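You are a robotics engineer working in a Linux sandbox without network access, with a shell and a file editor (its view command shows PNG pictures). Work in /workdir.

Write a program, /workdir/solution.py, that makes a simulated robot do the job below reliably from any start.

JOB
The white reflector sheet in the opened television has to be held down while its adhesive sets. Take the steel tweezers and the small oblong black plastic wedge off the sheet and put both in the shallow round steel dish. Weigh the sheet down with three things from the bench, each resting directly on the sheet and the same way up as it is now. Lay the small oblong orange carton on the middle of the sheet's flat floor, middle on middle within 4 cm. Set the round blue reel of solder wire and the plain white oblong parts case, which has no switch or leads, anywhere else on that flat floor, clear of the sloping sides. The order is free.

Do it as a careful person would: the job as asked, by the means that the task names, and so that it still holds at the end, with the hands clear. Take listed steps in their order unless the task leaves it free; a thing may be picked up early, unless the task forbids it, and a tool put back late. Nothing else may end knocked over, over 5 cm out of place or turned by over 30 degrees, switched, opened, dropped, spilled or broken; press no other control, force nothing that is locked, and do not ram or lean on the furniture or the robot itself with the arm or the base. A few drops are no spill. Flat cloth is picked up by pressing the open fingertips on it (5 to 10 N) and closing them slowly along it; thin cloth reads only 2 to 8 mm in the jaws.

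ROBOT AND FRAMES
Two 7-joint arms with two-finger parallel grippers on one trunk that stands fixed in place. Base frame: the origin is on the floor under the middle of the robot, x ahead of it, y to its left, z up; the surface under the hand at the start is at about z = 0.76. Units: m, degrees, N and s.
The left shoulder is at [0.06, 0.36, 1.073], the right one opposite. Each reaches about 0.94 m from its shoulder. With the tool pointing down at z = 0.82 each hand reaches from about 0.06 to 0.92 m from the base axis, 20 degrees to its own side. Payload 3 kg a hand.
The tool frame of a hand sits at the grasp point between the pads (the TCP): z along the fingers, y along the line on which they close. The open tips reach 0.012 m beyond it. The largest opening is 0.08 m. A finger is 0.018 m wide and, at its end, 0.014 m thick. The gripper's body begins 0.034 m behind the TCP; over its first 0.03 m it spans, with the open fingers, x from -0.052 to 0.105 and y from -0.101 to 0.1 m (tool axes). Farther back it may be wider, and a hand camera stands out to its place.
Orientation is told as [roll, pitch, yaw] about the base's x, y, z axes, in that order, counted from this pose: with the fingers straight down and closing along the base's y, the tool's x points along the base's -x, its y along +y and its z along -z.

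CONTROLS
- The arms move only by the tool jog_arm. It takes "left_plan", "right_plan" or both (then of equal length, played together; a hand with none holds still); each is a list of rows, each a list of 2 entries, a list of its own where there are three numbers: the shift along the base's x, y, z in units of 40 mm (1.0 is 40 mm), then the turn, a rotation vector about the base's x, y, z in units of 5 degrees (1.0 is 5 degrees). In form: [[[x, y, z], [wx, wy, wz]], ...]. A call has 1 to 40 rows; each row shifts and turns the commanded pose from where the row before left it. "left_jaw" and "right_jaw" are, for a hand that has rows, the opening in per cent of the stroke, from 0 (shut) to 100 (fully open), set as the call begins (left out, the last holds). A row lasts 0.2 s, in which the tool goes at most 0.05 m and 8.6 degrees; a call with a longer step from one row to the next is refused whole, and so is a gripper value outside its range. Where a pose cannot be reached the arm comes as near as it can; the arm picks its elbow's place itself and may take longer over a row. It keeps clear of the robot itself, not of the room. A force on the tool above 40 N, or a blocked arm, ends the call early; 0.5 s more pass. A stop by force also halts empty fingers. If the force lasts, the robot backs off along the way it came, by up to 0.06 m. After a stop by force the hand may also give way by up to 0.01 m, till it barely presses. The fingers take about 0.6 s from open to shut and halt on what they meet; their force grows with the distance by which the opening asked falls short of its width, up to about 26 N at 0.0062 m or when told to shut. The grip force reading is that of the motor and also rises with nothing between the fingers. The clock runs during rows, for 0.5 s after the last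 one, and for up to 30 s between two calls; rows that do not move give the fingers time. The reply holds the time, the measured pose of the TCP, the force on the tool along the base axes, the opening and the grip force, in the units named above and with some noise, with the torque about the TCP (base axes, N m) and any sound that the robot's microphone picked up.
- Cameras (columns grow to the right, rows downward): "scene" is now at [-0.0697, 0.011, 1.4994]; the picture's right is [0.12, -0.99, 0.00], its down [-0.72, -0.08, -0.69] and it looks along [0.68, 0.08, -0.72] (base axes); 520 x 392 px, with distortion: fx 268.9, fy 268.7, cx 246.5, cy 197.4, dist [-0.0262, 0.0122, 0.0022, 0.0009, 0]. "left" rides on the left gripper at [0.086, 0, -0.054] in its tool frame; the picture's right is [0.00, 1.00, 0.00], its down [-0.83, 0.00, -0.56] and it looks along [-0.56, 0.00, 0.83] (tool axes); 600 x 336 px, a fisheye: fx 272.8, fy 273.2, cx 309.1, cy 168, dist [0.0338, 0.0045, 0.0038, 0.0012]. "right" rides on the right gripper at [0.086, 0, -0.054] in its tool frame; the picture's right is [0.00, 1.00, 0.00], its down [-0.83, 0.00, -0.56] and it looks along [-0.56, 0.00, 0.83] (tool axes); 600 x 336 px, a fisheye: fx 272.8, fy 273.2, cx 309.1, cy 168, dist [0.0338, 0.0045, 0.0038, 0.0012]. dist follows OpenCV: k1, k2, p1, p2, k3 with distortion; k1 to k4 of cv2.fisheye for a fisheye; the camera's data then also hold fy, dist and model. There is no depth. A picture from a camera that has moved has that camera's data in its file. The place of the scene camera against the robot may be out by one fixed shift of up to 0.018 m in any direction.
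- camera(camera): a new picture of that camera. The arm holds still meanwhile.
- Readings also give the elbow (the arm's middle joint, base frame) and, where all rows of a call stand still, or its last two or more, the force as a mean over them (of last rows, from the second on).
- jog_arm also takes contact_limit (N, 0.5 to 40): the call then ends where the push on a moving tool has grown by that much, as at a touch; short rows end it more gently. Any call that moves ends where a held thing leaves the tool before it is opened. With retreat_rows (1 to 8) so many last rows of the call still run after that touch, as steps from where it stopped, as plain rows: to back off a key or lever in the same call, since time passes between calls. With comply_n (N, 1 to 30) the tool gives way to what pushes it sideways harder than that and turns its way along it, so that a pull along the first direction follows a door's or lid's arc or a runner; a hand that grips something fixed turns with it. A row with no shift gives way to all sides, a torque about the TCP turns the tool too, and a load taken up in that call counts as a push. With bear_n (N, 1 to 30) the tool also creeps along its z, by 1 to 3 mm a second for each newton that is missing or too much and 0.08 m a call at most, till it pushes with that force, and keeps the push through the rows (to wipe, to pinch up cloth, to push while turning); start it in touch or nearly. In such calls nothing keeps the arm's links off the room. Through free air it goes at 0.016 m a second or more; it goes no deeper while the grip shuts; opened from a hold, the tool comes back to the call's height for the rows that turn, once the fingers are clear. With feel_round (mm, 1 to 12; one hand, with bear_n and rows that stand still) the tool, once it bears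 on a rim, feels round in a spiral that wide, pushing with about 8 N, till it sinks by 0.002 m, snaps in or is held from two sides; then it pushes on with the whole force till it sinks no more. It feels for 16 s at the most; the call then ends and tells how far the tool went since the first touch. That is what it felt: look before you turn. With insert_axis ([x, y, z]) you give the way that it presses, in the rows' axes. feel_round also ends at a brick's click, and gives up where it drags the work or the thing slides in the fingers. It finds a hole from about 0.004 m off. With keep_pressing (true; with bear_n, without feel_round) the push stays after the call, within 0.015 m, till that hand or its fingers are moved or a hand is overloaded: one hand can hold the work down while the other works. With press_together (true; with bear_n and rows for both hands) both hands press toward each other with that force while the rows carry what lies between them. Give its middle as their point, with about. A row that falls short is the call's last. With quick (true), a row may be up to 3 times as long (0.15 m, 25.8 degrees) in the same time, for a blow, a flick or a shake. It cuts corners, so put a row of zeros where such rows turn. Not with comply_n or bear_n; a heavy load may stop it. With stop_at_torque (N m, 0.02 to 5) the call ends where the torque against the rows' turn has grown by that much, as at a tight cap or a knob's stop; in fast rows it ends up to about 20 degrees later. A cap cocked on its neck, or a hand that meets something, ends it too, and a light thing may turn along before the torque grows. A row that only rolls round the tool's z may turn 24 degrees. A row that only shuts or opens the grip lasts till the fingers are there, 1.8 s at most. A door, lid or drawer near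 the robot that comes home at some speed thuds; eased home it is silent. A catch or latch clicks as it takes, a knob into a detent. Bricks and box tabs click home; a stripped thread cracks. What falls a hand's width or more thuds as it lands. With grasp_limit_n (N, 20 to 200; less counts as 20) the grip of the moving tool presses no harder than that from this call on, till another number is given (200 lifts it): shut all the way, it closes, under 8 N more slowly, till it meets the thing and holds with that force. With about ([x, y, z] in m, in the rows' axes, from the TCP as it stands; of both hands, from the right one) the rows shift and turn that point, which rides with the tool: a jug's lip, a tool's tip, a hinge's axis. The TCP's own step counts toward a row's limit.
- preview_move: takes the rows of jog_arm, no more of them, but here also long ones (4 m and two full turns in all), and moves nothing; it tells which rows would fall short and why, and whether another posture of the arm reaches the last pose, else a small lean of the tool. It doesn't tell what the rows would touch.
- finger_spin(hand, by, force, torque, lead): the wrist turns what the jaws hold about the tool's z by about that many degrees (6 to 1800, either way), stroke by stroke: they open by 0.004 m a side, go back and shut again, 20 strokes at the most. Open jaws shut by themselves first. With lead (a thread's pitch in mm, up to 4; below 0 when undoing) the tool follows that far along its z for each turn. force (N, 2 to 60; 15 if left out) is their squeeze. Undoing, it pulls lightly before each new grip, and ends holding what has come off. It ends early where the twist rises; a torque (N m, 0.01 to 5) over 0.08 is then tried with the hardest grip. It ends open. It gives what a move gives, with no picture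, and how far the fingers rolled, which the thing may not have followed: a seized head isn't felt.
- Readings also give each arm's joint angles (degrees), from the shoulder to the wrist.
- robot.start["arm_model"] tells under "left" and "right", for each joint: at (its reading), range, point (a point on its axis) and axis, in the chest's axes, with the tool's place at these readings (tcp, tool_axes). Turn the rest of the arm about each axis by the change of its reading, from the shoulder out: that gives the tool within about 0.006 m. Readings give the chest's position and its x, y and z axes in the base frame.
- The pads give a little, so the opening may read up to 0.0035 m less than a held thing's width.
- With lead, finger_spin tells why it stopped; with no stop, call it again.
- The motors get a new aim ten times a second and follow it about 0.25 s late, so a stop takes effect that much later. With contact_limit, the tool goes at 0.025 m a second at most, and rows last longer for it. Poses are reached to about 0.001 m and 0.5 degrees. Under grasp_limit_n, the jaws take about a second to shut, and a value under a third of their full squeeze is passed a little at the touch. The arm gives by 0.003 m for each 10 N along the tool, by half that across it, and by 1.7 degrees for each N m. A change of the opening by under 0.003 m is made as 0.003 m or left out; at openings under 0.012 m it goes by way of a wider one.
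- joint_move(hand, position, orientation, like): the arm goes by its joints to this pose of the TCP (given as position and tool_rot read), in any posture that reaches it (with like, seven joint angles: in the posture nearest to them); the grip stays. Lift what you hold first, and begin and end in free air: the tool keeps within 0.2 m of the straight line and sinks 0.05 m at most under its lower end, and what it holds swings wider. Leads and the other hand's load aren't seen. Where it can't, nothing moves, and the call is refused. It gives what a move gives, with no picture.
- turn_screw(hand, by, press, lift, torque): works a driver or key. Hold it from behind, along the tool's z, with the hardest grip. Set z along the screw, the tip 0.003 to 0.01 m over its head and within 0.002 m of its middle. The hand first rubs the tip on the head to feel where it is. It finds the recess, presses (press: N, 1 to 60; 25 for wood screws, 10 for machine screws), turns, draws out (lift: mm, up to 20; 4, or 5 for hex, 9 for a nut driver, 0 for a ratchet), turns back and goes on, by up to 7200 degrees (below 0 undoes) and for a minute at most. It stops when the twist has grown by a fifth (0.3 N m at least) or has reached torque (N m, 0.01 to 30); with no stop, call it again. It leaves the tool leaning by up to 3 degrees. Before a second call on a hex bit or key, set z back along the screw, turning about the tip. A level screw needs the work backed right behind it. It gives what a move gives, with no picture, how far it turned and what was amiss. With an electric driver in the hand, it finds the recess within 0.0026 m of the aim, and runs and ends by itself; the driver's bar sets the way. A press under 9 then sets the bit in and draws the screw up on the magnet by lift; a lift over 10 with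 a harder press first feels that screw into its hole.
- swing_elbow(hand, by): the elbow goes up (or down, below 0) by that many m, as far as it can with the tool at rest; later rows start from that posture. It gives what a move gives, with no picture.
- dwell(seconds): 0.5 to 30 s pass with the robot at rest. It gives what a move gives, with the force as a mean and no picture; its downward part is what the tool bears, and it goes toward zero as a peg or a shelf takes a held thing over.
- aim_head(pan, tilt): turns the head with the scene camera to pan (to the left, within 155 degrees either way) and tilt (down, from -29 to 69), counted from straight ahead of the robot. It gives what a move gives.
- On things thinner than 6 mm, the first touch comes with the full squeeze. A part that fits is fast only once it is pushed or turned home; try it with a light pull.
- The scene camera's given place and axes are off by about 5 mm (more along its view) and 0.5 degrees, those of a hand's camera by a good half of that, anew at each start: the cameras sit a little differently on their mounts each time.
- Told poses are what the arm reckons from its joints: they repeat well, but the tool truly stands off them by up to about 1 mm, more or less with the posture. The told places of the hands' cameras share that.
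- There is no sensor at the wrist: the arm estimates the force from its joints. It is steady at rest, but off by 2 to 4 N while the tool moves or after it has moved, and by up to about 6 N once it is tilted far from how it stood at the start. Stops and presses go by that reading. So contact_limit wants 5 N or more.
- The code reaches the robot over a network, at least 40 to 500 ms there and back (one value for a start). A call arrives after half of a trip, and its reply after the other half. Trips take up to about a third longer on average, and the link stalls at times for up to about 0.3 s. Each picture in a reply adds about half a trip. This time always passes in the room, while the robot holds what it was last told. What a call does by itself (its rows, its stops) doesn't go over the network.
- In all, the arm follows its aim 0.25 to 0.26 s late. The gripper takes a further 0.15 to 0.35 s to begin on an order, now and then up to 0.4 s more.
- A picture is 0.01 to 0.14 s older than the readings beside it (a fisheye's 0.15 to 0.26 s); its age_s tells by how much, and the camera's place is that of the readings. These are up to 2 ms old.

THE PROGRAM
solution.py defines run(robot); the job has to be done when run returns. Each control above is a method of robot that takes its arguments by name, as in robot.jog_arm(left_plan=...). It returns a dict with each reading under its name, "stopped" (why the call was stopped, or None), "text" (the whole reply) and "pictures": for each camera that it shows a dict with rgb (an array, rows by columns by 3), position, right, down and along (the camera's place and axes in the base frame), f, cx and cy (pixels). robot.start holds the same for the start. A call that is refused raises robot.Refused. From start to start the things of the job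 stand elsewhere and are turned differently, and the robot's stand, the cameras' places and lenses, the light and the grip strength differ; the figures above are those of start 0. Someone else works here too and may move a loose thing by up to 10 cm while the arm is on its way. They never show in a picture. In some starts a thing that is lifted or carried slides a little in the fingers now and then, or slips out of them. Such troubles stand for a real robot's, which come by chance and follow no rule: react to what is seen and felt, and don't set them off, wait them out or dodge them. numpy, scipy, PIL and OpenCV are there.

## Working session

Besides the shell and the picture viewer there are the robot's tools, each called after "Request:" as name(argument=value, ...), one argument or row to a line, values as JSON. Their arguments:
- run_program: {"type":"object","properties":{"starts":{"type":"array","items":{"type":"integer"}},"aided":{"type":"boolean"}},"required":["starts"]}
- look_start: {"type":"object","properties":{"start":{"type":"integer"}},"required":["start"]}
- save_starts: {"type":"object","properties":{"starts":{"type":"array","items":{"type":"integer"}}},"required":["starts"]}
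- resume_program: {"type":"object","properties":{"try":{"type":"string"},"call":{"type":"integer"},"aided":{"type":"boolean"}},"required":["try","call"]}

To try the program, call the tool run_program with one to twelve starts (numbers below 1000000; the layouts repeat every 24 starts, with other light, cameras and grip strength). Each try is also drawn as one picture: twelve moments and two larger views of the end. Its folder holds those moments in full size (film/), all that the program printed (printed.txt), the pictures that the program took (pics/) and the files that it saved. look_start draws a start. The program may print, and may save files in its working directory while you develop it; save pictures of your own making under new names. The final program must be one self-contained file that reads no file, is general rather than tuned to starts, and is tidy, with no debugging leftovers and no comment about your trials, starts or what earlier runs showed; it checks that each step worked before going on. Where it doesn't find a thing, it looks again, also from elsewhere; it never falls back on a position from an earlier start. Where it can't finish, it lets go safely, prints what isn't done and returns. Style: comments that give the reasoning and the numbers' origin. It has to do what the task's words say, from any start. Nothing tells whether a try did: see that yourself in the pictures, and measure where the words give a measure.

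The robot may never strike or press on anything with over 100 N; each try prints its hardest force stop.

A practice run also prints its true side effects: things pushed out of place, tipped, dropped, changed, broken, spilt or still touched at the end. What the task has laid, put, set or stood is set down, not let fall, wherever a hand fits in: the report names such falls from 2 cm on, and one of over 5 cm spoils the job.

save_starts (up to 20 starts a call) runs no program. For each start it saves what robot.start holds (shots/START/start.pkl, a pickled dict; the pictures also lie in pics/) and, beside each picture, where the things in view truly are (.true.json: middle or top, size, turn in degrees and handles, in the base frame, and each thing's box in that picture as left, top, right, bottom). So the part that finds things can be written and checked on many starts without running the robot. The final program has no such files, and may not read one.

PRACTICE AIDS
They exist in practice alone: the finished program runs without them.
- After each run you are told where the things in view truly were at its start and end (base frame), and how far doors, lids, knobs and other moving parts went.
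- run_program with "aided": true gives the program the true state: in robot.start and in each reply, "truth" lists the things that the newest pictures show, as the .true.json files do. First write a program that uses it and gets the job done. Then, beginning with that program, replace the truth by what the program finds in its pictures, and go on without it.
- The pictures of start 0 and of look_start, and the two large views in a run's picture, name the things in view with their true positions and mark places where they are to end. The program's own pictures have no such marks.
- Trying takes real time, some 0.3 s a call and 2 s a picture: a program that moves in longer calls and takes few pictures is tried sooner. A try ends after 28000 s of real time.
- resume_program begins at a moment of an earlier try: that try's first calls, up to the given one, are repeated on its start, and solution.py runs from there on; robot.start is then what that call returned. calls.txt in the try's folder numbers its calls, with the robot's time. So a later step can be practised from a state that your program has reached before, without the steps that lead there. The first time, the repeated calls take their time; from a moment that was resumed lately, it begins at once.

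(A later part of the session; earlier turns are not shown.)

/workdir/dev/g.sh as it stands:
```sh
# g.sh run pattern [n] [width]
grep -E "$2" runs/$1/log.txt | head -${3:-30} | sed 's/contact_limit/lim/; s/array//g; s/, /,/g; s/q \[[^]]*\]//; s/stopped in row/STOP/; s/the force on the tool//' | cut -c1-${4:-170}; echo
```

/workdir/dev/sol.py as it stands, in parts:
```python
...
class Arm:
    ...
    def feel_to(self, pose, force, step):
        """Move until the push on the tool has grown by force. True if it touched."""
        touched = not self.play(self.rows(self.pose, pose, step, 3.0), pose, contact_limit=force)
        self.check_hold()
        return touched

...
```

Request:
run_program(
  starts=[48,49,50,51,52,55,56,57,58,59],
  aided=true,
)

```text
start 48: the program ran to its end; ended at 312 s after 171 calls; force stops 0; side effects: none; picture: runs/013_start48/film.png
truly, at the start (base frame, m): steel tweezers middle [0.389, 0.192, 0.773], turned -4.0 degrees; steel screw dish middle [0.456, -0.195, 0.774], turned 179.0 degrees; black plastic wedge middle [0.398, 0.081, 0.777], turned -94.0 degrees; orange carton middle [0.908, 0.144, 0.775], turned -81.0 degrees; backlight pan of the television top [0.395, 0.3, 0.773], turned -90.0 degrees; white parts case middle [0.325, -0.223, 0.777], turned 136.0 degrees; reel of solder wire middle [0.468, -0.344, 0.773], turned -35.0 degrees; black lead of the LED tester middle [0.591, 0.279, 0.764]; red lead of the LED tester middle [0.581, 0.294, 0.764]; heart pattern blanket middle [0.585, 0.193, 0.761], its own corners [[0.21, 0.683, 0.761], [0.21, -0.265, 0.761], [0.96, -0.265, 0.761], [0.96, 0.532, 0.761]], 100% lying open; black probe of the LED tester middle [0.58, -0.173, 0.766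], turned -98.0 degrees; red probe of the LED tester middle [0.55, -0.173, 0.766], turned -98.0 degrees; black stand foot of the television middle [0.664, 0.429, 0.768], turned -164.0 degrees; white reflector sheet middle [0.401, 0.299, 0.782], its own corners [[0.201, 0.648, 0.809], [0.201, -0.048, 0.809], [0.602, -0.048, 0.808], [0.602, 0.648, 0.808]], 100% lying open; opened television middle [0.4, 0.298, 0.788], turned -90.0 degrees; sprung leg of the steel tweezers middle [0.388, 0.192, 0.776], turned to 3.4 degrees (shut 0.0, open 4.0)
truly, at the end (base frame, m): steel tweezers middle [0.452, -0.218, 0.781], turned -90.0 degrees; steel screw dish middle [0.457, -0.196, 0.774], turned -179.0 degrees; black plastic wedge middle [0.442, -0.194, 0.77], turned -93.0 degrees; orange carton middle [0.391, 0.298, 0.785], turned -90.0 degrees; backlight pan of the television top [0.395, 0.3, 0.773], turned -90.0 degrees; white parts case middle [0.391, 0.117, 0.786], turned 90.0 degrees; reel of solder wire middle [0.391, 0.507, 0.785], turned 99.0 degrees; red lead of the multimeter middle [0.389, 0.689, 0.758]; black lead of the multimeter middle [0.349, 0.688, 0.746]; white diffuser plate middle [0.585, -0.595, 0.761], turned 0.0 degrees; LED strip tester middle [0.682, 0.633, 0.78], turned -92.0 degrees; red rocker switch of the LED tester middle [0.704, 0.597, 0.779], turned to -12.0 degrees (shut -12.0, open 12.0); range dial of the multimeter middle [0.691, 0.83, 0.809], turned to -0.0 degrees (shut -180.0, open 180.0); black stand foot of the television middle [0.664, 0.429, 0.768], turned -164.0 degrees; white reflector sheet middle [0.401, 0.298, 0.782], its own corners [[0.201, 0.647, 0.809], [0.201, -0.049, 0.808], [0.602, -0.049, 0.808], [0.602, 0.647, 0.808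]], 100% lying open; opened television middle [0.4, 0.298, 0.788], turned -90.0 degrees
truly, parts that move: sprung leg of the steel tweezers turns from 0 (shut) to 4 (open) degrees: 3.4 at the start, 3.4 to 3.6 on the way, 3.4 at the end; red rocker switch of the LED tester turns from -12 (shut) to 12 (open) degrees: -12 at the start, -12 to -12 on the way, -12 at the end; range dial of the multimeter turns from -180 (shut) to 180 (open) degrees: -0 at the start, -0 to -0 on the way, -0 at the end; top drawer of the chest slides from 0 (shut) to 380 (open) mm: 0 at the start, 0 to 0 on the way, 0 at the end
Done: tweezers and wedge are in the dish; carton, reel and case rest on the sheet.

start 49: the program ran to its end; ended at 282 s after 155 calls; force stops 0; side effects: none; picture: runs/013_start49/film.png
truly, at the start (base frame, m): steel tweezers middle [0.389, 0.242, 0.773], turned -4.0 degrees; steel screw dish middle [0.454, -0.153, 0.774], turned -90.0 degrees; black plastic wedge middle [0.398, 0.13, 0.777], turned -90.0 degrees; orange carton middle [0.716, 0.336, 0.775], turned -51.0 degrees; backlight pan of the television top [0.395, 0.35, 0.773], turned -90.0 degrees; white parts case middle [0.272, -0.138, 0.777], turned -48.0 degrees; reel of solder wire middle [0.39, -0.262, 0.773], turned -88.0 degrees; red probe of the LED tester middle [0.55, -0.123, 0.766], turned -98.0 degrees; black probe of the LED tester middle [0.58, -0.123, 0.766], turned -98.0 degrees; black lead of the LED tester middle [0.591, 0.329, 0.764]; red lead of the LED tester middle [0.581, 0.344, 0.764]; heart pattern blanket middle [0.585, 0.243, 0.761], its own corners [[0.21, 0.733, 0.761], [0.21, -0.215, 0.761], [0.96, -0.215, 0.761], [0.96, 0.582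, 0.761]], 100% lying open; white reflector sheet middle [0.401, 0.349, 0.782], its own corners [[0.201, 0.698, 0.809], [0.201, 0.002, 0.809], [0.602, 0.002, 0.808], [0.602, 0.698, 0.808]], 100% lying open; opened television middle [0.4, 0.348, 0.788], turned -90.0 degrees; black stand foot of the television middle [0.664, 0.479, 0.768], turned -164.0 degrees; sprung leg of the steel tweezers middle [0.388, 0.242, 0.776], turned to 3.4 degrees (shut 0.0, open 4.0)
truly, at the end (base frame, m): steel tweezers middle [0.447, -0.176, 0.781], turned -90.0 degrees; steel screw dish middle [0.454, -0.153, 0.774], turned -90.0 degrees; black plastic wedge middle [0.466, -0.154, 0.77], turned -89.0 degrees; orange carton middle [0.392, 0.352, 0.785], turned -90.0 degrees; backlight pan of the television top [0.395, 0.35, 0.773], turned -90.0 degrees; white parts case middle [0.39, 0.17, 0.786], turned -90.0 degrees; reel of solder wire middle [0.393, 0.559, 0.785], turned -44.0 degrees; red lead of the multimeter middle [0.389, 0.739, 0.758]; white diffuser plate middle [0.585, -0.545, 0.761], turned 0.0 degrees; black lead of the multimeter middle [0.349, 0.738, 0.746]; white reflector sheet middle [0.401, 0.349, 0.782], its own corners [[0.201, 0.698, 0.809], [0.201, 0.002, 0.809], [0.602, 0.002, 0.808], [0.602, 0.698, 0.808]], 100% lying open; LED strip tester middle [0.682, 0.683, 0.78], turned -92.0 degrees; opened television middle [0.4, 0.348, 0.788], turned -90.0 degrees; red rocker switch of the LED tester middle [0.704, 0.647, 0.779], turned to -12.0 degrees (shut -12.0, open 12.0); black stand foot of the television middle [0.664, 0.479, 0.768], turned -164.0 degrees; red lead of the LED tester middle [0.581, 0.344, 0.764]
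truly, parts that move: sprung leg of the steel tweezers turns from 0 (shut) to 4 (open) degrees: 3.4 at the start, 3.3 to 3.4 on the way, 3.4 at the end; red rocker switch of the LED tester turns from -12 (shut) to 12 (open) degrees: -12 at the start, -12 to -12 on the way, -12 at the end; top drawer of the chest slides from 0 (shut) to 380 (open) mm: 0 at the start, 0 to 0 on the way, 0 at the end
Done: tweezers and wedge are in the dish; carton, reel and case rest on the sheet.

start 50: the program ran to its end; ended at 330 s after 170 calls; force stops 0; side effects: none; picture: runs/013_start50/film.png
truly, at the start (base frame, m): steel tweezers middle [0.389, 0.142, 0.773], turned -4.0 degrees; steel screw dish middle [0.26, -0.295, 0.774], turned 178.0 degrees; black plastic wedge middle [0.398, 0.03, 0.777], turned -83.0 degrees; orange carton middle [0.702, -0.032, 0.775], turned 165.0 degrees; backlight pan of the television top [0.395, 0.25, 0.773], turned -90.0 degrees; white parts case middle [0.457, -0.289, 0.777], turned -169.0 degrees; reel of solder wire middle [0.414, -0.403, 0.773], turned 22.0 degrees; black lead of the LED tester middle [0.591, 0.229, 0.764]; heart pattern blanket middle [0.585, 0.143, 0.761], its own corners [[0.21, 0.633, 0.761], [0.21, -0.315, 0.761], [0.96, -0.315, 0.761], [0.96, 0.482, 0.761]], 100% lying open; red lead of the LED tester middle [0.581, 0.244, 0.764]; red probe of the LED tester middle [0.55, -0.222, 0.766], turned -98.0 degrees; black probe of the LED tester middle [0.58, -0.222, 0.766], turned -98.0 degrees; white diffuser plate middle [0.585, -0.645, 0.761], turned 0.0 degrees; white reflector sheet middle [0.401, 0.249, 0.782], its own corners [[0.201, 0.598, 0.809], [0.201, -0.098, 0.809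], [0.602, -0.098, 0.808], [0.602, 0.598, 0.808]], 100% lying open; black stand foot of the television middle [0.664, 0.379, 0.768], turned -164.0 degrees; opened television middle [0.4, 0.248, 0.788], turned -90.0 degrees
truly, at the end (base frame, m): steel tweezers middle [0.254, -0.315, 0.781], turned -92.0 degrees; steel screw dish middle [0.26, -0.292, 0.774], turned 180.0 degrees; black plastic wedge middle [0.272, -0.292, 0.77], turned -89.0 degrees; orange carton middle [0.392, 0.25, 0.785], turned 90.0 degrees; backlight pan of the television top [0.395, 0.25, 0.773], turned -90.0 degrees; white parts case middle [0.391, 0.072, 0.786], turned -90.0 degrees; reel of solder wire middle [0.392, 0.459, 0.785], turned 139.0 degrees; red lead of the multimeter middle [0.389, 0.639, 0.758]; black lead of the multimeter middle [0.349, 0.638, 0.746]; white diffuser plate middle [0.585, -0.645, 0.761], turned 0.0 degrees; LED strip tester middle [0.682, 0.583, 0.78], turned -92.0 degrees; range dial of the multimeter middle [0.691, 0.78, 0.809], turned to -0.0 degrees (shut -180.0, open 180.0)
truly, parts that move: range dial of the multimeter turns from -180 (shut) to 180 (open) degrees: -0 at the start, -0 to -0 on the way, -0 at the end; red rocker switch of the LED tester turns from -12 (shut) to 12 (open) degrees: -12 at the start, -12 to -12 on the way, -12 at the end; sprung leg of the steel tweezers turns from 0 (shut) to 4 (open) degrees: 3.4 at the start, 3.3 to 3.4 on the way, 3.4 at the end; top drawer of the chest slides from 0 (shut) to 380 (open) mm: 0 at the start, 0 to 0 on the way, 0 at the end
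Done: tweezers and wedge are in the dish; carton, reel and case rest on the sheet.

start 51: the program ran to its end; ended at 385 s after 205 calls; force stops 0; side effects: none; picture: runs/013_start51/film.png
truly, at the start (base frame, m): steel tweezers middle [0.389, -0.108, 0.773], turned -4.0 degrees; steel screw dish middle [0.677, -0.509, 0.774], turned 80.0 degrees; black plastic wedge middle [0.397, -0.22, 0.777], turned -87.0 degrees; orange carton middle [0.92, -0.193, 0.775], turned -144.0 degrees; backlight pan of the television top [0.395, 0.0, 0.773], turned -90.0 degrees; white parts case middle [0.316, -0.527, 0.777], turned -83.0 degrees; reel of solder wire middle [0.527, -0.608, 0.773], turned -39.0 degrees; white reflector sheet middle [0.401, -0.001, 0.782], its own corners [[0.201, 0.348, 0.809], [0.201, -0.348, 0.809], [0.602, -0.348, 0.808], [0.602, 0.348, 0.808]], 100% lying open; opened television middle [0.4, -0.002, 0.788], turned -90.0 degrees; sprung leg of the steel tweezers middle [0.388, -0.108, 0.776], turned to 3.4 degrees (shut 0.0, open 4.0); red lead of the LED tester middle [0.581, -0.006, 0.764]; heart pattern blanket middle [0.585, -0.107, 0.761], its own corners [[0.21, 0.383, 0.761], [0.21, -0.565, 0.761], [0.96, -0.565, 0.761], [0.96, 0.232, 0.761]], 100% lying open; black lead of the LED tester middle [0.591, -0.021, 0.764]; red probe of the LED tester middle [0.55, -0.472, 0.766], turned -98.0 degrees; black stand foot of the television middle [0.664, 0.129, 0.768], turned -164.0 degrees; black probe of the LED tester middle [0.58, -0.472, 0.766], turned -98.0 degrees
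truly, at the end (base frame, m): steel tweezers middle [0.674, -0.487, 0.781], turned 93.0 degrees; steel screw dish middle [0.677, -0.509, 0.774], turned 80.0 degrees; black plastic wedge middle [0.69, -0.506, 0.771], turned -91.0 degrees; orange carton middle [0.397, -0.004, 0.785], turned -90.0 degrees; backlight pan of the television top [0.395, 0.0, 0.773], turned -90.0 degrees; white parts case middle [0.394, 0.176, 0.786], turned -90.0 degrees; reel of solder wire middle [0.396, -0.213, 0.785], turned 18.0 degrees; red probe of the LED tester middle [0.55, -0.472, 0.766], turned -98.0 degrees; black probe of the LED tester middle [0.58, -0.473, 0.766], turned -98.0 degrees; red probe of the multimeter middle [0.372, 0.404, 0.764], turned 0.0 degrees; range dial of the multimeter middle [0.691, 0.53, 0.809], turned to -0.0 degrees (shut -180.0, open 180.0); red lead of the multimeter middle [0.389, 0.389, 0.758]; grey stand base cover middle [0.485, 0.606, 0.68], turned -90.0 degrees; television speaker middle [0.409, 0.696, 0.689], turned -63.0 degrees; yellow wire cap middle [0.636, 0.484, 0.763], turned -90.0 degrees; sprung leg of the steel tweezers middle [0.674, -0.488, 0.784], turned to 3.4 degrees (shut 0.0, open 4.0)
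truly, parts that move: sprung leg of the steel tweezers turns from 0 (shut) to 4 (open) degrees: 3.4 at the start, 3.3 to 3.4 on the way, 3.4 at the end; range dial of the multimeter turns from -180 (shut) to 180 (open) degrees: -0 at the start, -0 to -0 on the way, -0 at the end; red rocker switch of the LED tester turns from -12 (shut) to 12 (open) degrees: -12 at the start, -12 to -12 on the way, -12 at the end; top drawer of the chest slides from 0 (shut) to 380 (open) mm: 0 at the start, 0 to 0 on the way, 0 at the end
Note: the reel of solder wire slipped out of the fingers.
Done: tweezers and wedge are in the dish; carton, reel and case rest on the sheet.

start 52: the program ran to its end; ended at 1390 s after 774 calls; force stops 0; side effects: none; picture: runs/013_start52/film.png
truly, at the start (base frame, m): steel tweezers middle [0.439, 0.242, 0.773], turned -4.0 degrees; steel screw dish middle [0.502, -0.122, 0.774], turned -154.0 degrees; black plastic wedge middle [0.448, 0.13, 0.777], turned -91.0 degrees; orange carton middle [0.88, 0.311, 0.775], turned 58.0 degrees; backlight pan of the television top [0.445, 0.35, 0.773], turned -90.0 degrees; white parts case middle [0.321, -0.102, 0.777], turned 84.0 degrees; reel of solder wire middle [0.499, -0.269, 0.773], turned -9.0 degrees; red probe of the LED tester middle [0.6, -0.123, 0.766], turned -98.0 degrees; black probe of the LED tester middle [0.63, -0.123, 0.766], turned -98.0 degrees; red lead of the LED tester middle [0.631, 0.344, 0.764]; black lead of the LED tester middle [0.641, 0.329, 0.764]; heart pattern blanket middle [0.635, 0.243, 0.761], its own corners [[0.26, 0.733, 0.761], [0.26, -0.215, 0.761], [1.01, -0.215, 0.761], [1.01, 0.582, 0.761]], 100% lying open; white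 reflector sheet middle [0.451, 0.349, 0.782], its own corners [[0.251, 0.698, 0.809], [0.251, 0.002, 0.809], [0.652, 0.002, 0.808], [0.652, 0.698, 0.808]], 100% lying open; opened television middle [0.45, 0.348, 0.788], turned -90.0 degrees; sprung leg of the steel tweezers middle [0.438, 0.242, 0.776], turned to 3.4 degrees (shut 0.0, open 4.0); black stand foot of the television middle [0.714, 0.479, 0.768], turned -164.0 degrees
truly, at the end (base frame, m): steel tweezers middle [0.541, -0.139, 0.786], turned -9.0 degrees; steel screw dish middle [0.503, -0.12, 0.774], turned -156.0 degrees; black plastic wedge middle [0.493, -0.125, 0.77], turned -93.0 degrees; orange carton middle [0.455, 0.353, 0.785], turned 89.0 degrees; backlight pan of the television top [0.445, 0.35, 0.773], turned -90.0 degrees; white parts case middle [0.449, 0.166, 0.786], turned 90.0 degrees; reel of solder wire middle [0.449, 0.561, 0.785], turned 80.0 degrees; black lead of the multimeter middle [0.399, 0.738, 0.746]; white diffuser plate middle [0.635, -0.545, 0.761], turned 0.0 degrees; white reflector sheet middle [0.451, 0.348, 0.782], its own corners [[0.251, 0.697, 0.808], [0.251, 0.001, 0.809], [0.652, 0.001, 0.808], [0.652, 0.697, 0.809]], 100% lying open; opened television middle [0.45, 0.348, 0.788], turned -90.0 degrees; LED strip tester middle [0.732, 0.683, 0.78], turned -92.0 degrees; red rocker switch of the LED tester middle [0.754, 0.647, 0.779], turned to -12.0 degrees (shut -12.0, open 12.0)
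truly, parts that move: sprung leg of the steel tweezers turns from 0 (shut) to 4 (open) degrees: 3.4 at the start, 0 to 3.6 on the way, 3.4 at the end; red rocker switch of the LED tester turns from -12 (shut) to 12 (open) degrees: -12 at the start, -12 to -12 on the way, -12 at the end; top drawer of the chest slides from 0 (shut) to 380 (open) mm: 0 at the start, 0 to 0 on the way, 0 at the end; small drawer marked RESISTORS slides from 0 (shut) to 110 (open) mm: 0 at the start, 0 to 0 on the way, 0 at the end; range dial of the multimeter turns from -180 (shut) to 180 (open) degrees: -0 at the start, -0 to -0 on the way, -0 at the end; small drawer marked FUSES slides from 0 (shut) to 110 (open) mm: 0 at the start, 0 to 0 on the way, 0 at the end; second drawer of the chest slides from 0 (shut) to 380 (open) mm: 0 at the start, 0 to 0 on the way, 0 at the end
Note: the steel tweezers was not found.
Note: the reel of solder wire slipped out of the fingers.
Note: the fingers met something on their way down to the steel tweezers.
Note: the fingers met something on their way down to the steel tweezers.
Note: the fingers met something on their way down to the steel tweezers.
Note: the fingers met something on their way down to the steel tweezers.
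Note: no picture shows the steel tweezers just now.
Not done, or not seen in its place: steel tweezers.

start 55: the program ran to its end; ended at 336 s after 201 calls; force stops 0; side effects: none; picture: runs/013_start55/film.png
truly, at the start (base frame, m): steel tweezers middle [0.489, 0.192, 0.773], turned -4.0 degrees; steel screw dish middle [0.536, -0.184, 0.774], turned 38.0 degrees; black plastic wedge middle [0.498, 0.08, 0.777], turned -91.0 degrees; orange carton middle [0.827, 0.013, 0.775], turned -154.0 degrees; backlight pan of the television top [0.495, 0.3, 0.773], turned -90.0 degrees; white parts case middle [0.4, -0.226, 0.777], turned -82.0 degrees; reel of solder wire middle [0.428, -0.354, 0.773], turned 109.0 degrees; white reflector sheet middle [0.501, 0.299, 0.782], its own corners [[0.301, 0.648, 0.809], [0.301, -0.048, 0.809], [0.702, -0.048, 0.808], [0.702, 0.648, 0.808]], 100% lying open; opened television middle [0.5, 0.298, 0.788], turned -90.0 degrees; sprung leg of the steel tweezers middle [0.488, 0.192, 0.776], turned to 3.4 degrees (shut 0.0, open 4.0); red lead of the LED tester middle [0.681, 0.294, 0.764]; black lead of the LED tester middle [0.691, 0.279, 0.764]; heart pattern blanket middle [0.685, 0.193, 0.761], its own corners [[0.31, 0.683, 0.761], [0.31, -0.265, 0.761], [1.06, -0.265, 0.761], [1.06, 0.532, 0.761]], 100% lying open; red probe of the LED tester middle [0.65, -0.173, 0.766], turned -98.0 degrees; black probe of the LED tester middle [0.68, -0.173, 0.766], turned -98.0 degrees; black stand foot of the television middle [0.764, 0.429, 0.768], turned -164.0 degrees
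truly, at the end (base frame, m): steel tweezers middle [0.533, -0.208, 0.781], turned -90.0 degrees; steel screw dish middle [0.535, -0.185, 0.774], turned 38.0 degrees; black plastic wedge middle [0.549, -0.186, 0.77], turned -90.0 degrees; orange carton middle [0.492, 0.301, 0.785], turned -90.0 degrees; backlight pan of the television top [0.493, 0.301, 0.773], turned -90.0 degrees; white parts case middle [0.493, 0.116, 0.786], turned -90.0 degrees; reel of solder wire middle [0.495, 0.51, 0.785], turned -131.0 degrees; red lead of the multimeter middle [0.489, 0.69, 0.758]; black lead of the multimeter middle [0.449, 0.688, 0.746]; white diffuser plate middle [0.685, -0.595, 0.761], turned 0.0 degrees; white reflector sheet middle [0.498, 0.3, 0.782], its own corners [[0.3, 0.649, 0.812], [0.297, -0.047, 0.808], [0.698, -0.047, 0.809], [0.7, 0.648, 0.808]], 100% lying open; opened television middle [0.498, 0.3, 0.788], turned -90.0 degrees
truly, parts that move: sprung leg of the steel tweezers turns from 0 (shut) to 4 (open) degrees: 3.4 at the start, 3.4 to 3.6 on the way, 3.4 at the end; top drawer of the chest slides from 0 (shut) to 380 (open) mm: 0 at the start, 0 to 0 on the way, 0 at the end; second drawer of the chest slides from 0 (shut) to 380 (open) mm: 0 at the start, 0 to 0 on the way, 0 at the end; range dial of the multimeter turns from -180 (shut) to 180 (open) degrees: -0 at the start, -0 to -0 on the way, -0 at the end
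Done: tweezers and wedge are in the dish; carton, reel and case rest on the sheet.

start 56: the program ran to its end; ended at 1919 s after 956 calls; force stops 0; side effects: none; picture: runs/013_start56/film.png
truly, at the start (base frame, m): steel tweezers middle [0.389, 0.242, 0.773], turned -4.0 degrees; steel screw dish middle [0.45, -0.1, 0.774], turned -90.0 degrees; black plastic wedge middle [0.398, 0.13, 0.777], turned -90.0 degrees; orange carton middle [0.772, 0.295, 0.775], turned 162.0 degrees; backlight pan of the television top [0.395, 0.35, 0.773], turned -90.0 degrees; white parts case middle [0.338, -0.092, 0.777], turned 101.0 degrees; reel of solder wire middle [0.399, -0.283, 0.773], turned 135.0 degrees; red probe of the LED tester middle [0.55, -0.123, 0.766], turned -98.0 degrees; white reflector sheet middle [0.401, 0.349, 0.782], its own corners [[0.201, 0.698, 0.809], [0.201, 0.002, 0.809], [0.602, 0.002, 0.808], [0.602, 0.698, 0.808]], 100% lying open; black probe of the LED tester middle [0.58, -0.123, 0.766], turned -98.0 degrees; opened television middle [0.4, 0.348, 0.788], turned -90.0 degrees; sprung leg of the steel tweezers middle [0.388, 0.242, 0.776], turned to 3.4 degrees (shut 0.0, open 4.0); red lead of the LED tester middle [0.581, 0.344, 0.764]; black lead of the LED tester middle [0.591, 0.329, 0.764]; heart pattern blanket middle [0.585, 0.243, 0.761], its own corners [[0.21, 0.733, 0.761], [0.21, -0.215, 0.761], [0.96, -0.215, 0.761], [0.96, 0.582, 0.761]], 100% lying open; black stand foot of the television middle [0.664, 0.479, 0.768], turned -164.0 degrees
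truly, at the end (base frame, m): steel tweezers middle [0.448, -0.146, 0.79], turned -80.0 degrees; steel screw dish middle [0.452, -0.098, 0.774], turned -92.0 degrees; black plastic wedge middle [0.44, -0.101, 0.77], turned -90.0 degrees; orange carton middle [0.395, 0.35, 0.785], turned 90.0 degrees; backlight pan of the television top [0.395, 0.35, 0.773], turned -90.0 degrees; white parts case middle [0.396, 0.168, 0.786], turned 90.0 degrees; reel of solder wire middle [0.393, 0.56, 0.785], turned 156.0 degrees; white diffuser plate middle [0.585, -0.545, 0.761], turned 0.0 degrees; white reflector sheet middle [0.401, 0.349, 0.783], its own corners [[0.201, 0.698, 0.809], [0.201, 0.002, 0.809], [0.601, 0.002, 0.809], [0.602, 0.698, 0.809]], 100% lying open; LED strip tester middle [0.682, 0.683, 0.78], turned -92.0 degrees; opened television middle [0.4, 0.349, 0.788], turned -90.0 degrees; red rocker switch of the LED tester middle [0.704, 0.647, 0.779], turned to -12.0 degrees (shut -12.0, open 12.0); red lead of the LED tester middle [0.581, 0.344, 0.764]
truly, parts that move: sprung leg of the steel tweezers turns from 0 (shut) to 4 (open) degrees: 3.4 at the start, 2.1 to 3.6 on the way, 3.3 at the end; red rocker switch of the LED tester turns from -12 (shut) to 12 (open) degrees: -12 at the start, -12 to -12 on the way, -12 at the end; top drawer of the chest slides from 0 (shut) to 380 (open) mm: 0 at the start, 0 to 0 on the way, 0 at the end; small drawer marked RESISTORS slides from 0 (shut) to 110 (open) mm: 0 at the start, 0 to 0 on the way, 0 at the end; small drawer marked CAPS 400V slides from 0 (shut) to 110 (open) mm: 0 at the start, 0 to 0 on the way, 0 at the end
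Note: the black wedge slipped out of the fingers.
Note: the black wedge was not found.
Note: the steel tweezers was not found.
Note: the reel of solder wire slipped out of the fingers.
Note: the fingers met something on their way down to the black wedge.
Note: the fingers met something on their way down to the black wedge.
Note: the right arm did not get to its pose.
Note: the fingers met something on their way down to the black wedge.
Note: the right arm did not get to its pose.
Note: the right arm did not get to its pose.
Note: the fingers met something on their way down to the steel tweezers.
Note: the right arm did not get to its pose.
Note: no picture shows the steel tweezers just now.
Not done, or not seen in its place: black wedge, steel tweezers.

start 57: the program ran to its end; ended at 321 s after 174 calls; force stops 0; side effects: none; picture: runs/013_start57/film.png
truly, at the start (base frame, m): steel tweezers middle [0.439, 0.242, 0.773], turned -4.0 degrees; steel screw dish middle [0.452, -0.17, 0.774], turned -129.0 degrees; black plastic wedge middle [0.447, 0.131, 0.777], turned -88.0 degrees; orange carton middle [0.909, 0.193, 0.775], turned -76.0 degrees; backlight pan of the television top [0.445, 0.35, 0.773], turned -90.0 degrees; white parts case middle [0.283, -0.164, 0.777], turned 64.0 degrees; reel of solder wire middle [0.37, -0.298, 0.773], turned -94.0 degrees; red probe of the LED tester middle [0.6, -0.123, 0.766], turned -98.0 degrees; sprung leg of the steel tweezers middle [0.438, 0.242, 0.776], turned to 3.4 degrees (shut 0.0, open 4.0); black probe of the LED tester middle [0.63, -0.123, 0.766], turned -98.0 degrees; white reflector sheet middle [0.451, 0.349, 0.782], its own corners [[0.251, 0.698, 0.809], [0.251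, 0.002, 0.809], [0.652, 0.002, 0.808], [0.652, 0.698, 0.808]], 100% lying open; opened television middle [0.45, 0.348, 0.788], turned -90.0 degrees; heart pattern blanket middle [0.635, 0.243, 0.761], its own corners [[0.26, 0.733, 0.761], [0.26, -0.215, 0.761], [1.01, -0.215, 0.761], [1.01, 0.582, 0.761]], 100% lying open; black lead of the LED tester middle [0.641, 0.329, 0.764]; red lead of the LED tester middle [0.631, 0.344, 0.764]; black stand foot of the television middle [0.714, 0.479, 0.768], turned -164.0 degrees
truly, at the end (base frame, m): steel tweezers middle [0.443, -0.194, 0.781], turned -90.0 degrees; steel screw dish middle [0.452, -0.17, 0.774], turned -130.0 degrees; black plastic wedge middle [0.462, -0.17, 0.771], turned -90.0 degrees; orange carton middle [0.444, 0.349, 0.785], turned -90.0 degrees; backlight pan of the television top [0.445, 0.35, 0.773], turned -90.0 degrees; white parts case middle [0.444, 0.17, 0.786], turned 90.0 degrees; reel of solder wire middle [0.443, 0.555, 0.785], turned -34.0 degrees; red lead of the multimeter middle [0.439, 0.739, 0.758]; black lead of the multimeter middle [0.399, 0.738, 0.746]; white diffuser plate middle [0.635, -0.545, 0.761], turned 0.0 degrees; white reflector sheet middle [0.452, 0.35, 0.782], its own corners [[0.251, 0.699, 0.808], [0.251, 0.004, 0.809], [0.652, 0.003, 0.808], [0.652, 0.699, 0.809]], 100% lying open; opened television middle [0.45, 0.348, 0.788], turned -90.0 degrees; LED strip tester middle [0.732, 0.683, 0.78], turned -92.0 degrees; red rocker switch of the LED tester middle [0.754, 0.647, 0.779], turned to -12.0 degrees (shut -12.0, open 12.0); black stand foot of the television middle [0.714, 0.479, 0.768], turned -164.0 degrees
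truly, parts that move: sprung leg of the steel tweezers turns from 0 (shut) to 4 (open) degrees: 3.4 at the start, 3.4 to 3.6 on the way, 3.4 at the end; red rocker switch of the LED tester turns from -12 (shut) to 12 (open) degrees: -12 at the start, -12 to -12 on the way, -12 at the end; top drawer of the chest slides from 0 (shut) to 380 (open) mm: 0 at the start, 0 to 0 on the way, 0 at the end; second drawer of the chest slides from 0 (shut) to 380 (open) mm: 0 at the start, 0 to 0 on the way, 0 at the end
Done: tweezers and wedge are in the dish; carton, reel and case rest on the sheet.

start 58: the program ran to its end; ended at 262 s after 153 calls; force stops 0; side effects: solder reel was dropped, not set down; reel of solder wire was let fall 7 cm into its place; picture: runs/013_start58/film.png
truly, at the start (base frame, m): steel tweezers middle [0.389, 0.242, 0.773], turned -4.0 degrees; steel screw dish middle [0.452, -0.173, 0.774], turned -97.0 degrees; black plastic wedge middle [0.398, 0.131, 0.777], turned -81.0 degrees; orange carton middle [0.764, 0.333, 0.775], turned -9.0 degrees; backlight pan of the television top [0.395, 0.35, 0.773], turned -90.0 degrees; white parts case middle [0.251, -0.154, 0.777], turned 142.0 degrees; reel of solder wire middle [0.312, -0.255, 0.773], turned 85.0 degrees; white reflector sheet middle [0.401, 0.349, 0.782], its own corners [[0.201, 0.698, 0.809], [0.201, 0.002, 0.809], [0.602, 0.002, 0.808], [0.602, 0.698, 0.808]], 100% lying open; opened television middle [0.4, 0.348, 0.788], turned -90.0 degrees; sprung leg of the steel tweezers middle [0.388, 0.242, 0.776], turned to 3.4 degrees (shut 0.0, open 4.0); black probe of the LED tester middle [0.58, -0.122, 0.766], turned -98.0 degrees; red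 probe of the LED tester middle [0.55, -0.122, 0.766], turned -98.0 degrees; heart pattern blanket middle [0.585, 0.243, 0.761], its own corners [[0.21, 0.733, 0.761], [0.21, -0.215, 0.761], [0.96, -0.215, 0.761], [0.96, 0.582, 0.761]], 100% lying open; red lead of the LED tester middle [0.581, 0.344, 0.764]; black lead of the LED tester middle [0.591, 0.329, 0.764]; black stand foot of the television middle [0.664, 0.479, 0.768], turned -164.0 degrees
truly, at the end (base frame, m): steel tweezers middle [0.453, -0.196, 0.781], turned -84.0 degrees; steel screw dish middle [0.454, -0.174, 0.774], turned -97.0 degrees; black plastic wedge middle [0.464, -0.173, 0.77], turned -80.0 degrees; orange carton middle [0.389, 0.354, 0.785], turned -90.0 degrees; backlight pan of the television top [0.395, 0.35, 0.773], turned -90.0 degrees; white parts case middle [0.39, 0.175, 0.786], turned 90.0 degrees; reel of solder wire middle [0.389, 0.576, 0.785], turned 121.0 degrees; red lead of the multimeter middle [0.389, 0.739, 0.758]; white diffuser plate middle [0.585, -0.545, 0.761], turned 0.0 degrees; black lead of the multimeter middle [0.349, 0.738, 0.746]; white reflector sheet middle [0.401, 0.349, 0.782], its own corners [[0.201, 0.698, 0.809], [0.201, 0.002, 0.808], [0.602, 0.002, 0.808], [0.601, 0.698, 0.808]], 100% lying open; LED strip tester middle [0.682, 0.683, 0.78], turned -92.0 degrees; opened television middle [0.4, 0.348, 0.788], turned -90.0 degrees; red rocker switch of the LED tester middle [0.703, 0.647, 0.779], turned to -12.0 degrees (shut -12.0, open 12.0); black stand foot of the television middle [0.664, 0.479, 0.768], turned -164.0 degrees; red lead of the LED tester middle [0.581, 0.344, 0.764]
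truly, parts that move: sprung leg of the steel tweezers turns from 0 (shut) to 4 (open) degrees: 3.4 at the start, 3.4 to 3.6 on the way, 3.4 at the end; red rocker switch of the LED tester turns from -12 (shut) to 12 (open) degrees: -12 at the start, -12 to -12 on the way, -12 at the end; top drawer of the chest slides from 0 (shut) to 380 (open) mm: 0 at the start, 0 to 0 on the way, 0 at the end
Note: the reel of solder wire slipped out of the fingers.
Done: tweezers and wedge are in the dish; carton, reel and case rest on the sheet.

start 59: the program ran to its end; ended at 482 s after 224 calls; force stops 0; side effects: none; picture: runs/013_start59/film.png
truly, at the start (base frame, m): steel tweezers middle [0.439, 0.242, 0.773], turned -4.0 degrees; steel screw dish middle [0.471, -0.104, 0.774], turned -71.0 degrees; black plastic wedge middle [0.448, 0.13, 0.777], turned -90.0 degrees; orange carton middle [0.918, 0.084, 0.775], turned -105.0 degrees; backlight pan of the television top [0.445, 0.35, 0.773], turned -90.0 degrees; white parts case middle [0.297, -0.106, 0.777], turned -37.0 degrees; reel of solder wire middle [0.479, -0.278, 0.773], turned -160.0 degrees; sprung leg of the steel tweezers middle [0.438, 0.242, 0.776], turned to 3.4 degrees (shut 0.0, open 4.0); white reflector sheet middle [0.451, 0.349, 0.782], its own corners [[0.251, 0.698, 0.809], [0.251, 0.002, 0.809], [0.652, 0.002, 0.808], [0.652, 0.698, 0.808]], 100% lying open; opened television middle [0.45, 0.348, 0.788], turned -90.0 degrees; heart pattern blanket middle [0.635, 0.243, 0.761], its own corners [[0.26, 0.733, 0.761], [0.26, -0.215, 0.761], [1.01, -0.215, 0.761], [1.01, 0.582, 0.761]], 100% lying open; black lead of the LED tester middle [0.641, 0.329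, 0.764]; red lead of the LED tester middle [0.631, 0.344, 0.764]; black probe of the LED tester middle [0.63, -0.123, 0.766], turned -98.0 degrees; red probe of the LED tester middle [0.6, -0.123, 0.766], turned -98.0 degrees; white diffuser plate middle [0.635, -0.545, 0.761], turned 0.0 degrees
truly, at the end (base frame, m): steel tweezers middle [0.475, -0.126, 0.781], turned -84.0 degrees; steel screw dish middle [0.471, -0.104, 0.774], turned -71.0 degrees; black plastic wedge middle [0.461, -0.108, 0.77], turned -90.0 degrees; orange carton middle [0.445, 0.35, 0.785], turned -90.0 degrees; backlight pan of the television top [0.445, 0.35, 0.773], turned -90.0 degrees; white parts case middle [0.448, 0.167, 0.786], turned -90.0 degrees; reel of solder wire middle [0.443, 0.557, 0.785], turned -67.0 degrees; red lead of the multimeter middle [0.439, 0.739, 0.758]; black lead of the multimeter middle [0.399, 0.738, 0.746]; white diffuser plate middle [0.635, -0.545, 0.761], turned 0.0 degrees; white reflector sheet middle [0.452, 0.348, 0.782], its own corners [[0.252, 0.697, 0.808], [0.252, 0.001, 0.808], [0.652, 0.001, 0.809], [0.653, 0.696, 0.81]], 100% lying open; opened television middle [0.45, 0.348, 0.788], turned -90.0 degrees; LED strip tester middle [0.732, 0.683, 0.78], turned -92.0 degrees; red rocker switch of the LED tester middle [0.754, 0.647, 0.779], turned to -12.0 degrees (shut -12.0, open 12.0); black stand foot of the television middle [0.714, 0.479, 0.768], turned -164.0 degrees
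truly, parts that move: sprung leg of the steel tweezers turns from 0 (shut) to 4 (open) degrees: 3.4 at the start, 3.4 to 3.6 on the way, 3.4 at the end; red rocker switch of the LED tester turns from -12 (shut) to 12 (open) degrees: -12 at the start, -12 to -12 on the way, -12 at the end; top drawer of the chest slides from 0 (shut) to 380 (open) mm: 0 at the start, 0 to 0 on the way, 0 at the end; second drawer of the chest slides from 0 (shut) to 380 (open) mm: 0 at the start, 0 to 0 on the way, 0 at the end
Done: tweezers and wedge are in the dish; carton, reel and case rest on the sheet.
```

```bash
cd /workdir
for s in 51 52 56 58; do echo == $s; awk '/PICK .* reel/{p=1} p{print} /PRINT Note: the reel/{exit}' runs/013_start$s/log.txt | grep -v -E "CARRY|PUT|->" | sed 's/contact_limit/lim/; s/, /,/g; s/q \[[^]]*\]//; s/stopped in row/STOP/' | cut -c1-190; done; echo; awk '/PICK .* reel/{p=1} p{print} /CONFIRM .* reel/{exit}' runs/013_start49/log.txt | grep -v -E "CARRY|PUT|->" | sed 's/contact_limit/lim/; s/, /,/g; s/q \[[^]]*\]//; s/stopped in row/STOP/' | cut -c1-130
```

```text
== 51
 301.2 PICK right reel of solder wire 
 303.2   jog right 6 {'lim': 10} [0.5266,-0.6072,0.789] [0.3,22.1,14.9] F [2.2,1.3,2.1] w 0.0801   
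 305.7   jog right 8 {'lim': 7} [0.527,-0.6072,0.7838] [0.3,22.0,14.9] F [0.8,1.3,3.1] w 0.0801   
 307.9   jog right 5 {'right_jaw': 0.0} [0.527,-0.6073,0.7832] [0.3,22.0,14.9] F [0.5,1.3,3.8] w 0.0528   
 309.6   jog right 4 {} [0.5257,-0.6069,0.8587] [0.3,22.1,14.9] F [2.2,1.1,-1.6] w 0.0528   
 312.2   jog right 16 {} [0.4749,-0.453,0.8594] [0.2,21.6,9.1] F [2.1,1.6,1.3] w 0.0  STOP 7 (right hand): the held thing left the tool; the commanded pose is now the measured one 
 312.2 PRINT Note: the reel of solder wire slipped out of the fingers.
== 52
 773.8 PICK left reel of solder wire 
 775.6   jog left 6 {'lim': 10} [0.4971,-0.2684,0.7891] [0.0,21.9,-180.0] F [0.2,-0.4,1.8] w 0.0801   
 778.0   jog left 8 {'lim': 7} [0.4972,-0.2683,0.7828] [0.0,21.9,-180.0] F [1.0,0.0,1.9] w 0.0801   
 780.0   jog left 5 {'left_jaw': 0.0} [0.4971,-0.2682,0.7828] [0.0,21.9,-180.0] F [0.7,0.2,1.8] w 0.0522   
 781.7   jog left 4 {} [0.4966,-0.2687,0.8589] [-0.1,21.6,179.8] F [1.1,-0.2,-0.6] w 0.0  STOP 4 (left hand): the held thing left the tool; the commanded pose is now the measured one 
 781.7 PRINT Note: the reel of solder wire slipped out of the fingers.
== 56
 965.1 PICK left reel of solder wire 
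 967.1   jog left 6 {'lim': 10} [0.4,-0.2805,0.7891] [0.2,21.7,-149.9] F [-0.2,1.3,2.2] w 0.0799   
 969.5   jog left 8 {'lim': 7} [0.3996,-0.2806,0.783] [0.2,21.7,-149.9] F [-1.0,1.1,1.0] w 0.0799   
 971.7   jog left 5 {'left_jaw': 0.0} [0.3997,-0.2811,0.7826] [0.1,21.8,-150.0] F [-1.3,0.4,0.2] w 0.0525   
 973.5   jog left 4 {} [0.4002,-0.2807,0.8583] [-0.1,21.9,-150.2] F [-2.8,2.4,1.5] w 0.0439  STOP 4 (left hand): the held thing left the tool; the commanded pose is now the measured one 
 973.5 PRINT Note: the reel of solder wire slipped out of the fingers.
== 58
 209.0 PICK left reel of solder wire 
 210.8   jog left 6 {'lim': 10} [0.3112,-0.2586,0.7899] [-0.4,22.2,-120.1] F [-1.6,0.2,-0.4] w 0.0799   
 213.1   jog left 8 {'lim': 7} [0.3112,-0.2586,0.7839] [-0.4,22.2,-120.1] F [1.7,0.0,0.1] w 0.0799   
 215.3   jog left 5 {'left_jaw': 0.0} [0.3113,-0.2587,0.784] [-0.4,22.2,-120.1] F [1.8,0.0,0.3] w 0.0528   
 216.8   jog left 4 {} [0.3118,-0.2585,0.8605] [-0.4,22.1,-120.0] F [0.8,0.2,-1.6] w 0.0528   
 223.8   jog left 31 {} [0.3896,0.561,0.8604] [-0.2,22.4,-90.2] F [-1.3,-2.1,-1.2] w 0.0528   
 224.8   jog left 2 {} [0.3914,0.5627,0.8443] [-0.2,21.9,-90.3] F [-0.9,0.0,-0.7] w 0.0528   
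 227.4   jog left 10 {'lim': 10} [0.3918,0.5626,0.8005] [-0.3,21.9,-90.3] F [0.0,-1.8,-0.2] w 0.0528   
 230.3   jog left 10 {'lim': 5} [0.3915,0.5624,0.7926] [-0.1,21.9,-90.1] F [-1.1,0.3,-1.2] w 0.0396  STOP 10 (left hand): the held thing left the tool; the commanded pose is now the measured
 230.3 PRINT Note: the reel of solder wire slipped out of the fingers.

 223.1 PICK left reel of solder wire 
 225.1   jog left 6 {'lim': 10} [0.39,-0.264,0.79] [-0.4,22.2,-135.5] F [-2.0,1.1,1.2] w 0.0797   
 227.5   jog left 8 {'lim': 7} [0.3905,-0.2644,0.7843] [-0.4,22.2,-135.5] F [-0.7,-0.3,3.5] w 0.0797   
 229.7   jog left 5 {'left_jaw': 0.0} [0.3906,-0.2644,0.7844] [-0.4,22.2,-135.5] F [-0.6,-0.3,3.2] w 0.0526   
 231.3   jog left 4 {} [0.3911,-0.2644,0.8603] [-0.4,22.1,-135.5] F [-2.6,-0.4,0.0] w 0.0526   
 238.7   jog left 31 {} [0.3931,0.5579,0.8598] [-0.3,22.1,-90.9] F [-1.4,0.9,-1.3] w 0.0526   
 239.8   jog left 2 {} [0.3927,0.558,0.8451] [-0.3,22.1,-90.9] F [-2.0,0.2,1.1] w 0.0526   
 242.6   jog left 10 {'lim': 10} [0.3931,0.5582,0.8013] [-0.3,22.1,-90.9] F [-0.4,2.1,1.0] w 0.0526   
 245.0   jog left 10 {'lim': 5} [0.3927,0.5577,0.7957] [-0.3,22.1,-90.9] F [-0.1,1.0,3.6] w 0.0526  STOP 8 (left hand): the force 
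 246.2   jog left 2 {} [0.393,0.5576,0.7962] [-0.3,22.1,-90.9] F [0.0,0.7,2.3] w 0.0526   
 248.3   jog left 5 {'left_jaw': 96.2} [0.393,0.5576,0.7963] [-0.3,22.1,-90.9] F [-0.1,0.6,3.2] w 0.0766   
 249.7   jog left 3 {} [0.3929,0.5581,0.8599] [-0.3,22.0,-90.9] F [-0.2,0.1,1.0] w 0.0766   
 249.7 CONFIRM left reel of solder wire
```

```bash
cd /workdir && cat > dev/seg.sh <<'E'
# seg.sh run startregex endregex [width] [n]
awk "/$2/{p=1} p{print} p&&/$3/{exit}" runs/$1/log.txt | grep -v -E " CARRY| PUT|->" | sed 's/contact_limit/lim/; s/, /,/g; s/q \[[^]]*\]//; s/stopped in row/STOP/; s/  */ /g' | head -${5:-30} | cut -c1-${4:-140}; echo
E
sh dev/seg.sh 013_start52 "APPROACH .*tweez" "SURVEY" 150 36; sh dev/seg.sh 013_start56 "PICK .*wedge" "SURVEY" 130 22; sh dev/seg.sh 013_start56 "PICK .*tweez" "LOOK_AROUND" 130
```

```text
 550.1 APPROACH steel tweezers
 556.8 jog right 15 {} [0.4306,-0.6175,1.0807] [0.1,0.0,-19.4] F [0.7,1.4,1.1] w 0.0801 
 560.2 jog left 12 {'left_jaw': 100.0} [0.4362,0.2426,0.8595] [0.2,0.5,-4.5] F [0.1,2.1,1.2] w 0.0798 
 561.3 jog left 2 {} [0.436,0.2425,0.8595] [0.2,0.5,-4.4] F [0.4,2.5,1.1] w 0.0798 
 561.3 FIND steel tweezers pic 86 r 0.13 none true ([0.541,-0.14,0.786],-10.0,11) 1.2s
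 561.3 SEARCH steel tweezers
 561.3 LOOK_AROUND steel tweezers
 564.5 jog left 5 {'left_jaw': 100.0} [0.4402,0.2419,0.9301] [0.3,24.5,-7.0] F [1.7,0.9,-0.5] w 0.0798 
 565.5 jog left 2 {} [0.4404,0.2419,0.9297] [0.3,24.6,-7.0] F [1.1,0.3,-0.4] w 0.0798 
 565.5 FIND steel tweezers pic 87 r 0.2 none true ([0.541,-0.14,0.786],-10.0,11) 1.1s
 570.0 jog left 12 {'left_jaw': 100.0} [0.4404,0.2422,0.91] [0.0,25.0,-67.1] F [0.5,-0.1,0.9] w 0.0798 
 571.1 jog left 2 {} [0.4405,0.2424,0.9101] [0.1,25.0,-67.0] F [0.6,-0.2,1.1] w 0.0798 
 571.1 FIND steel tweezers pic 88 r 0.2 none true ([0.541,-0.14,0.786],-10.0,11) 1.2s
 577.2 jog left 20 {'left_jaw': 100.0} [0.4404,0.2425,0.9705] [0.0,24.4,43.0] F [1.3,2.7,-0.8] w 0.0798 
 578.3 jog left 2 {} [0.4404,0.2425,0.9705] [0.0,24.5,42.9] F [1.2,2.7,-0.8] w 0.0798 
 578.3 FIND steel tweezers pic 89 r 0.2 none true ([0.541,-0.14,0.786],-10.0,11) 1.1s
 582.7 jog left 11 {} [0.4282,0.6199,1.0808] [0.1,1.0,20.0] F [1.5,0.7,0.3] w 0.0798 
 588.1 jog right 23 {'right_jaw': 100.0} [0.4256,0.2162,0.931] [0.2,0.1,23.6] F [1.6,1.2,0.0] w 0.0801 
 589.2 jog right 2 {} [0.4259,0.2158,0.9314] [0.2,0.1,23.6] F [1.6,1.4,0.1] w 0.0801 
 589.2 FIND steel tweezers pic 90 r 0.2 none true ([0.541,-0.14,0.786],-10.0,11) 1.1s
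 589.2 SURVEY 

 61.7 PICK right black wedge 
 63.7 jog right 6 {'lim': 10} [0.3981,0.1321,0.7904] [-0.2,0.1,89.7] F [-0.4,-0.2,0.5] w 0.0297 
 66.1 jog right 8 {'lim': 7} [0.3982,0.1322,0.7841] [-0.1,0.1,89.7] F [0.1,-0.9,1.2] w 0.0297 
 69.3 jog right 5 {'right_jaw': 0.0} [0.3982,0.1323,0.7844] [-0.1,0.1,89.7] F [0.0,-0.8,1.2] w 0.0083 
 70.9 jog right 4 {} [0.3974,0.1322,0.8589] [-0.1,0.1,89.7] F [0.3,0.2,-2.0] w 0.0083 
 74.1 jog right 10 {} [0.4394,-0.103,0.8593] [-0.1,0.0,89.7] F [-0.7,0.4,-2.4] w 0.0083 
 75.3 jog right 2 {} [0.4393,-0.1027,0.8591] [-0.1,0.0,89.7] F [-0.8,0.5,-2.5] w 0.0083 
 75.3 FIND steel dish pic 7 r 0.13 [ 0.4496 -0.1004] 0 s=0.49 err=[-0.4 -0.4] true ([0.45,-0.1,0.774],-90.0,0) 0.1s
 77.2 jog right 2 {} [0.438,-0.0995,0.8441] [-0.1,0.1,90.2] F [1.1,-1.4,-0.1] w 0.0083 
 80.5 jog right 13 {'lim': 10} [0.439,-0.0999,0.7841] [-0.1,0.1,90.2] F [-0.3,-0.7,0.9] w 0.0083 
 83.3 jog right 10 {'lim': 5} [0.4392,-0.0998,0.7785] [-0.1,0.1,90.2] F [-1.0,-1.1,5.6] w 0.0083 
 84.5 jog right 2 {} [0.4392,-0.0998,0.7785] [-0.1,0.1,90.2] F [-1.0,-1.1,5.7] w 0.0083 
 87.6 jog right 5 {'right_jaw': 21.3} [0.4392,-0.0999,0.7786] [-0.1,0.1,90.2] F [-0.3,-0.7,0.5] w 0.0175 
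 89.2 jog right 4 {} [0.4386,-0.0997,0.8587] [-0.1,0.0,90.2] F [-0.1,-0.6,-1.6] w 0.0175 
 89.2 CONFIRM right black wedge
 90.9 jog right 2 {'right_jaw': 100.0} [0.4384,-0.0997,0.8788] [-0.1,0.0,90.1] F [-0.2,-0.9,-2.7] w 0.0799 
 92.1 jog right 2 {} [0.4384,-0.0997,0.8788] [-0.1,0.0,90.1] F [-0.2,-0.9,-2.7] w 0.0799 
 92.1 FIND steel dish pic 8 r 0.13 [ 0.4496 -0.1003] 0 s=0.60 err=[-0.4 -0.3] true ([0.45,-0.1,0.774],-90.0,0) 0.1s
 92.1 FIND black wedge pic 8 r 0.05 none true ([0.439,-0.102,0.77],-89.0,0) 0.4s
 92.1 LOOK_AROUND black wedge
 96.6 jog right 14 {'right_jaw': 100.0} [0.4385,-0.0999,0.9286] [0.0,24.0,13.8] F [-0.2,-1.6,-1.6] w 0.0799 
 97.9 jog right 2 {} [0.4387,-0.0999,0.9286] [0.0,24.0,13.9] F [-0.2,-1.5,-1.7] w 0.0799 

1821.2 PICK left steel tweezers 
1822.8 jog left 6 {'lim': 10} [0.4216,0.352,0.81] [-0.1,0.0,-91.7] F [-3.6,0.9,2.2] w 0.0304 STOP 4 (left hand): the force on the 
1822.8 PRINT Note: the fingers met something on their way down to the steel tweezers.
1824.2 jog left 3 {} [0.4212,0.3507,0.86] [0.0,0.0,-91.7] F [-2.1,1.8,-1.9] w 0.0304 
1824.2 APPROACH steel tweezers
1827.0 jog left 2 {'left_jaw': 100.0} [0.4214,0.3496,0.8599] [0.4,0.1,-91.2] F [-0.6,1.1,0.4] w 0.0799 
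1828.2 jog left 2 {} [0.4213,0.3495,0.8599] [0.4,0.0,-91.2] F [-0.5,1.0,0.4] w 0.0799 
1828.2 FIND steel tweezers pic 236 r 0.13 none true ([0.448,-0.146,0.79],-80.0,167) 1.0s
1828.2 SEARCH steel tweezers
1828.2 LOOK_AROUND steel tweezers
```

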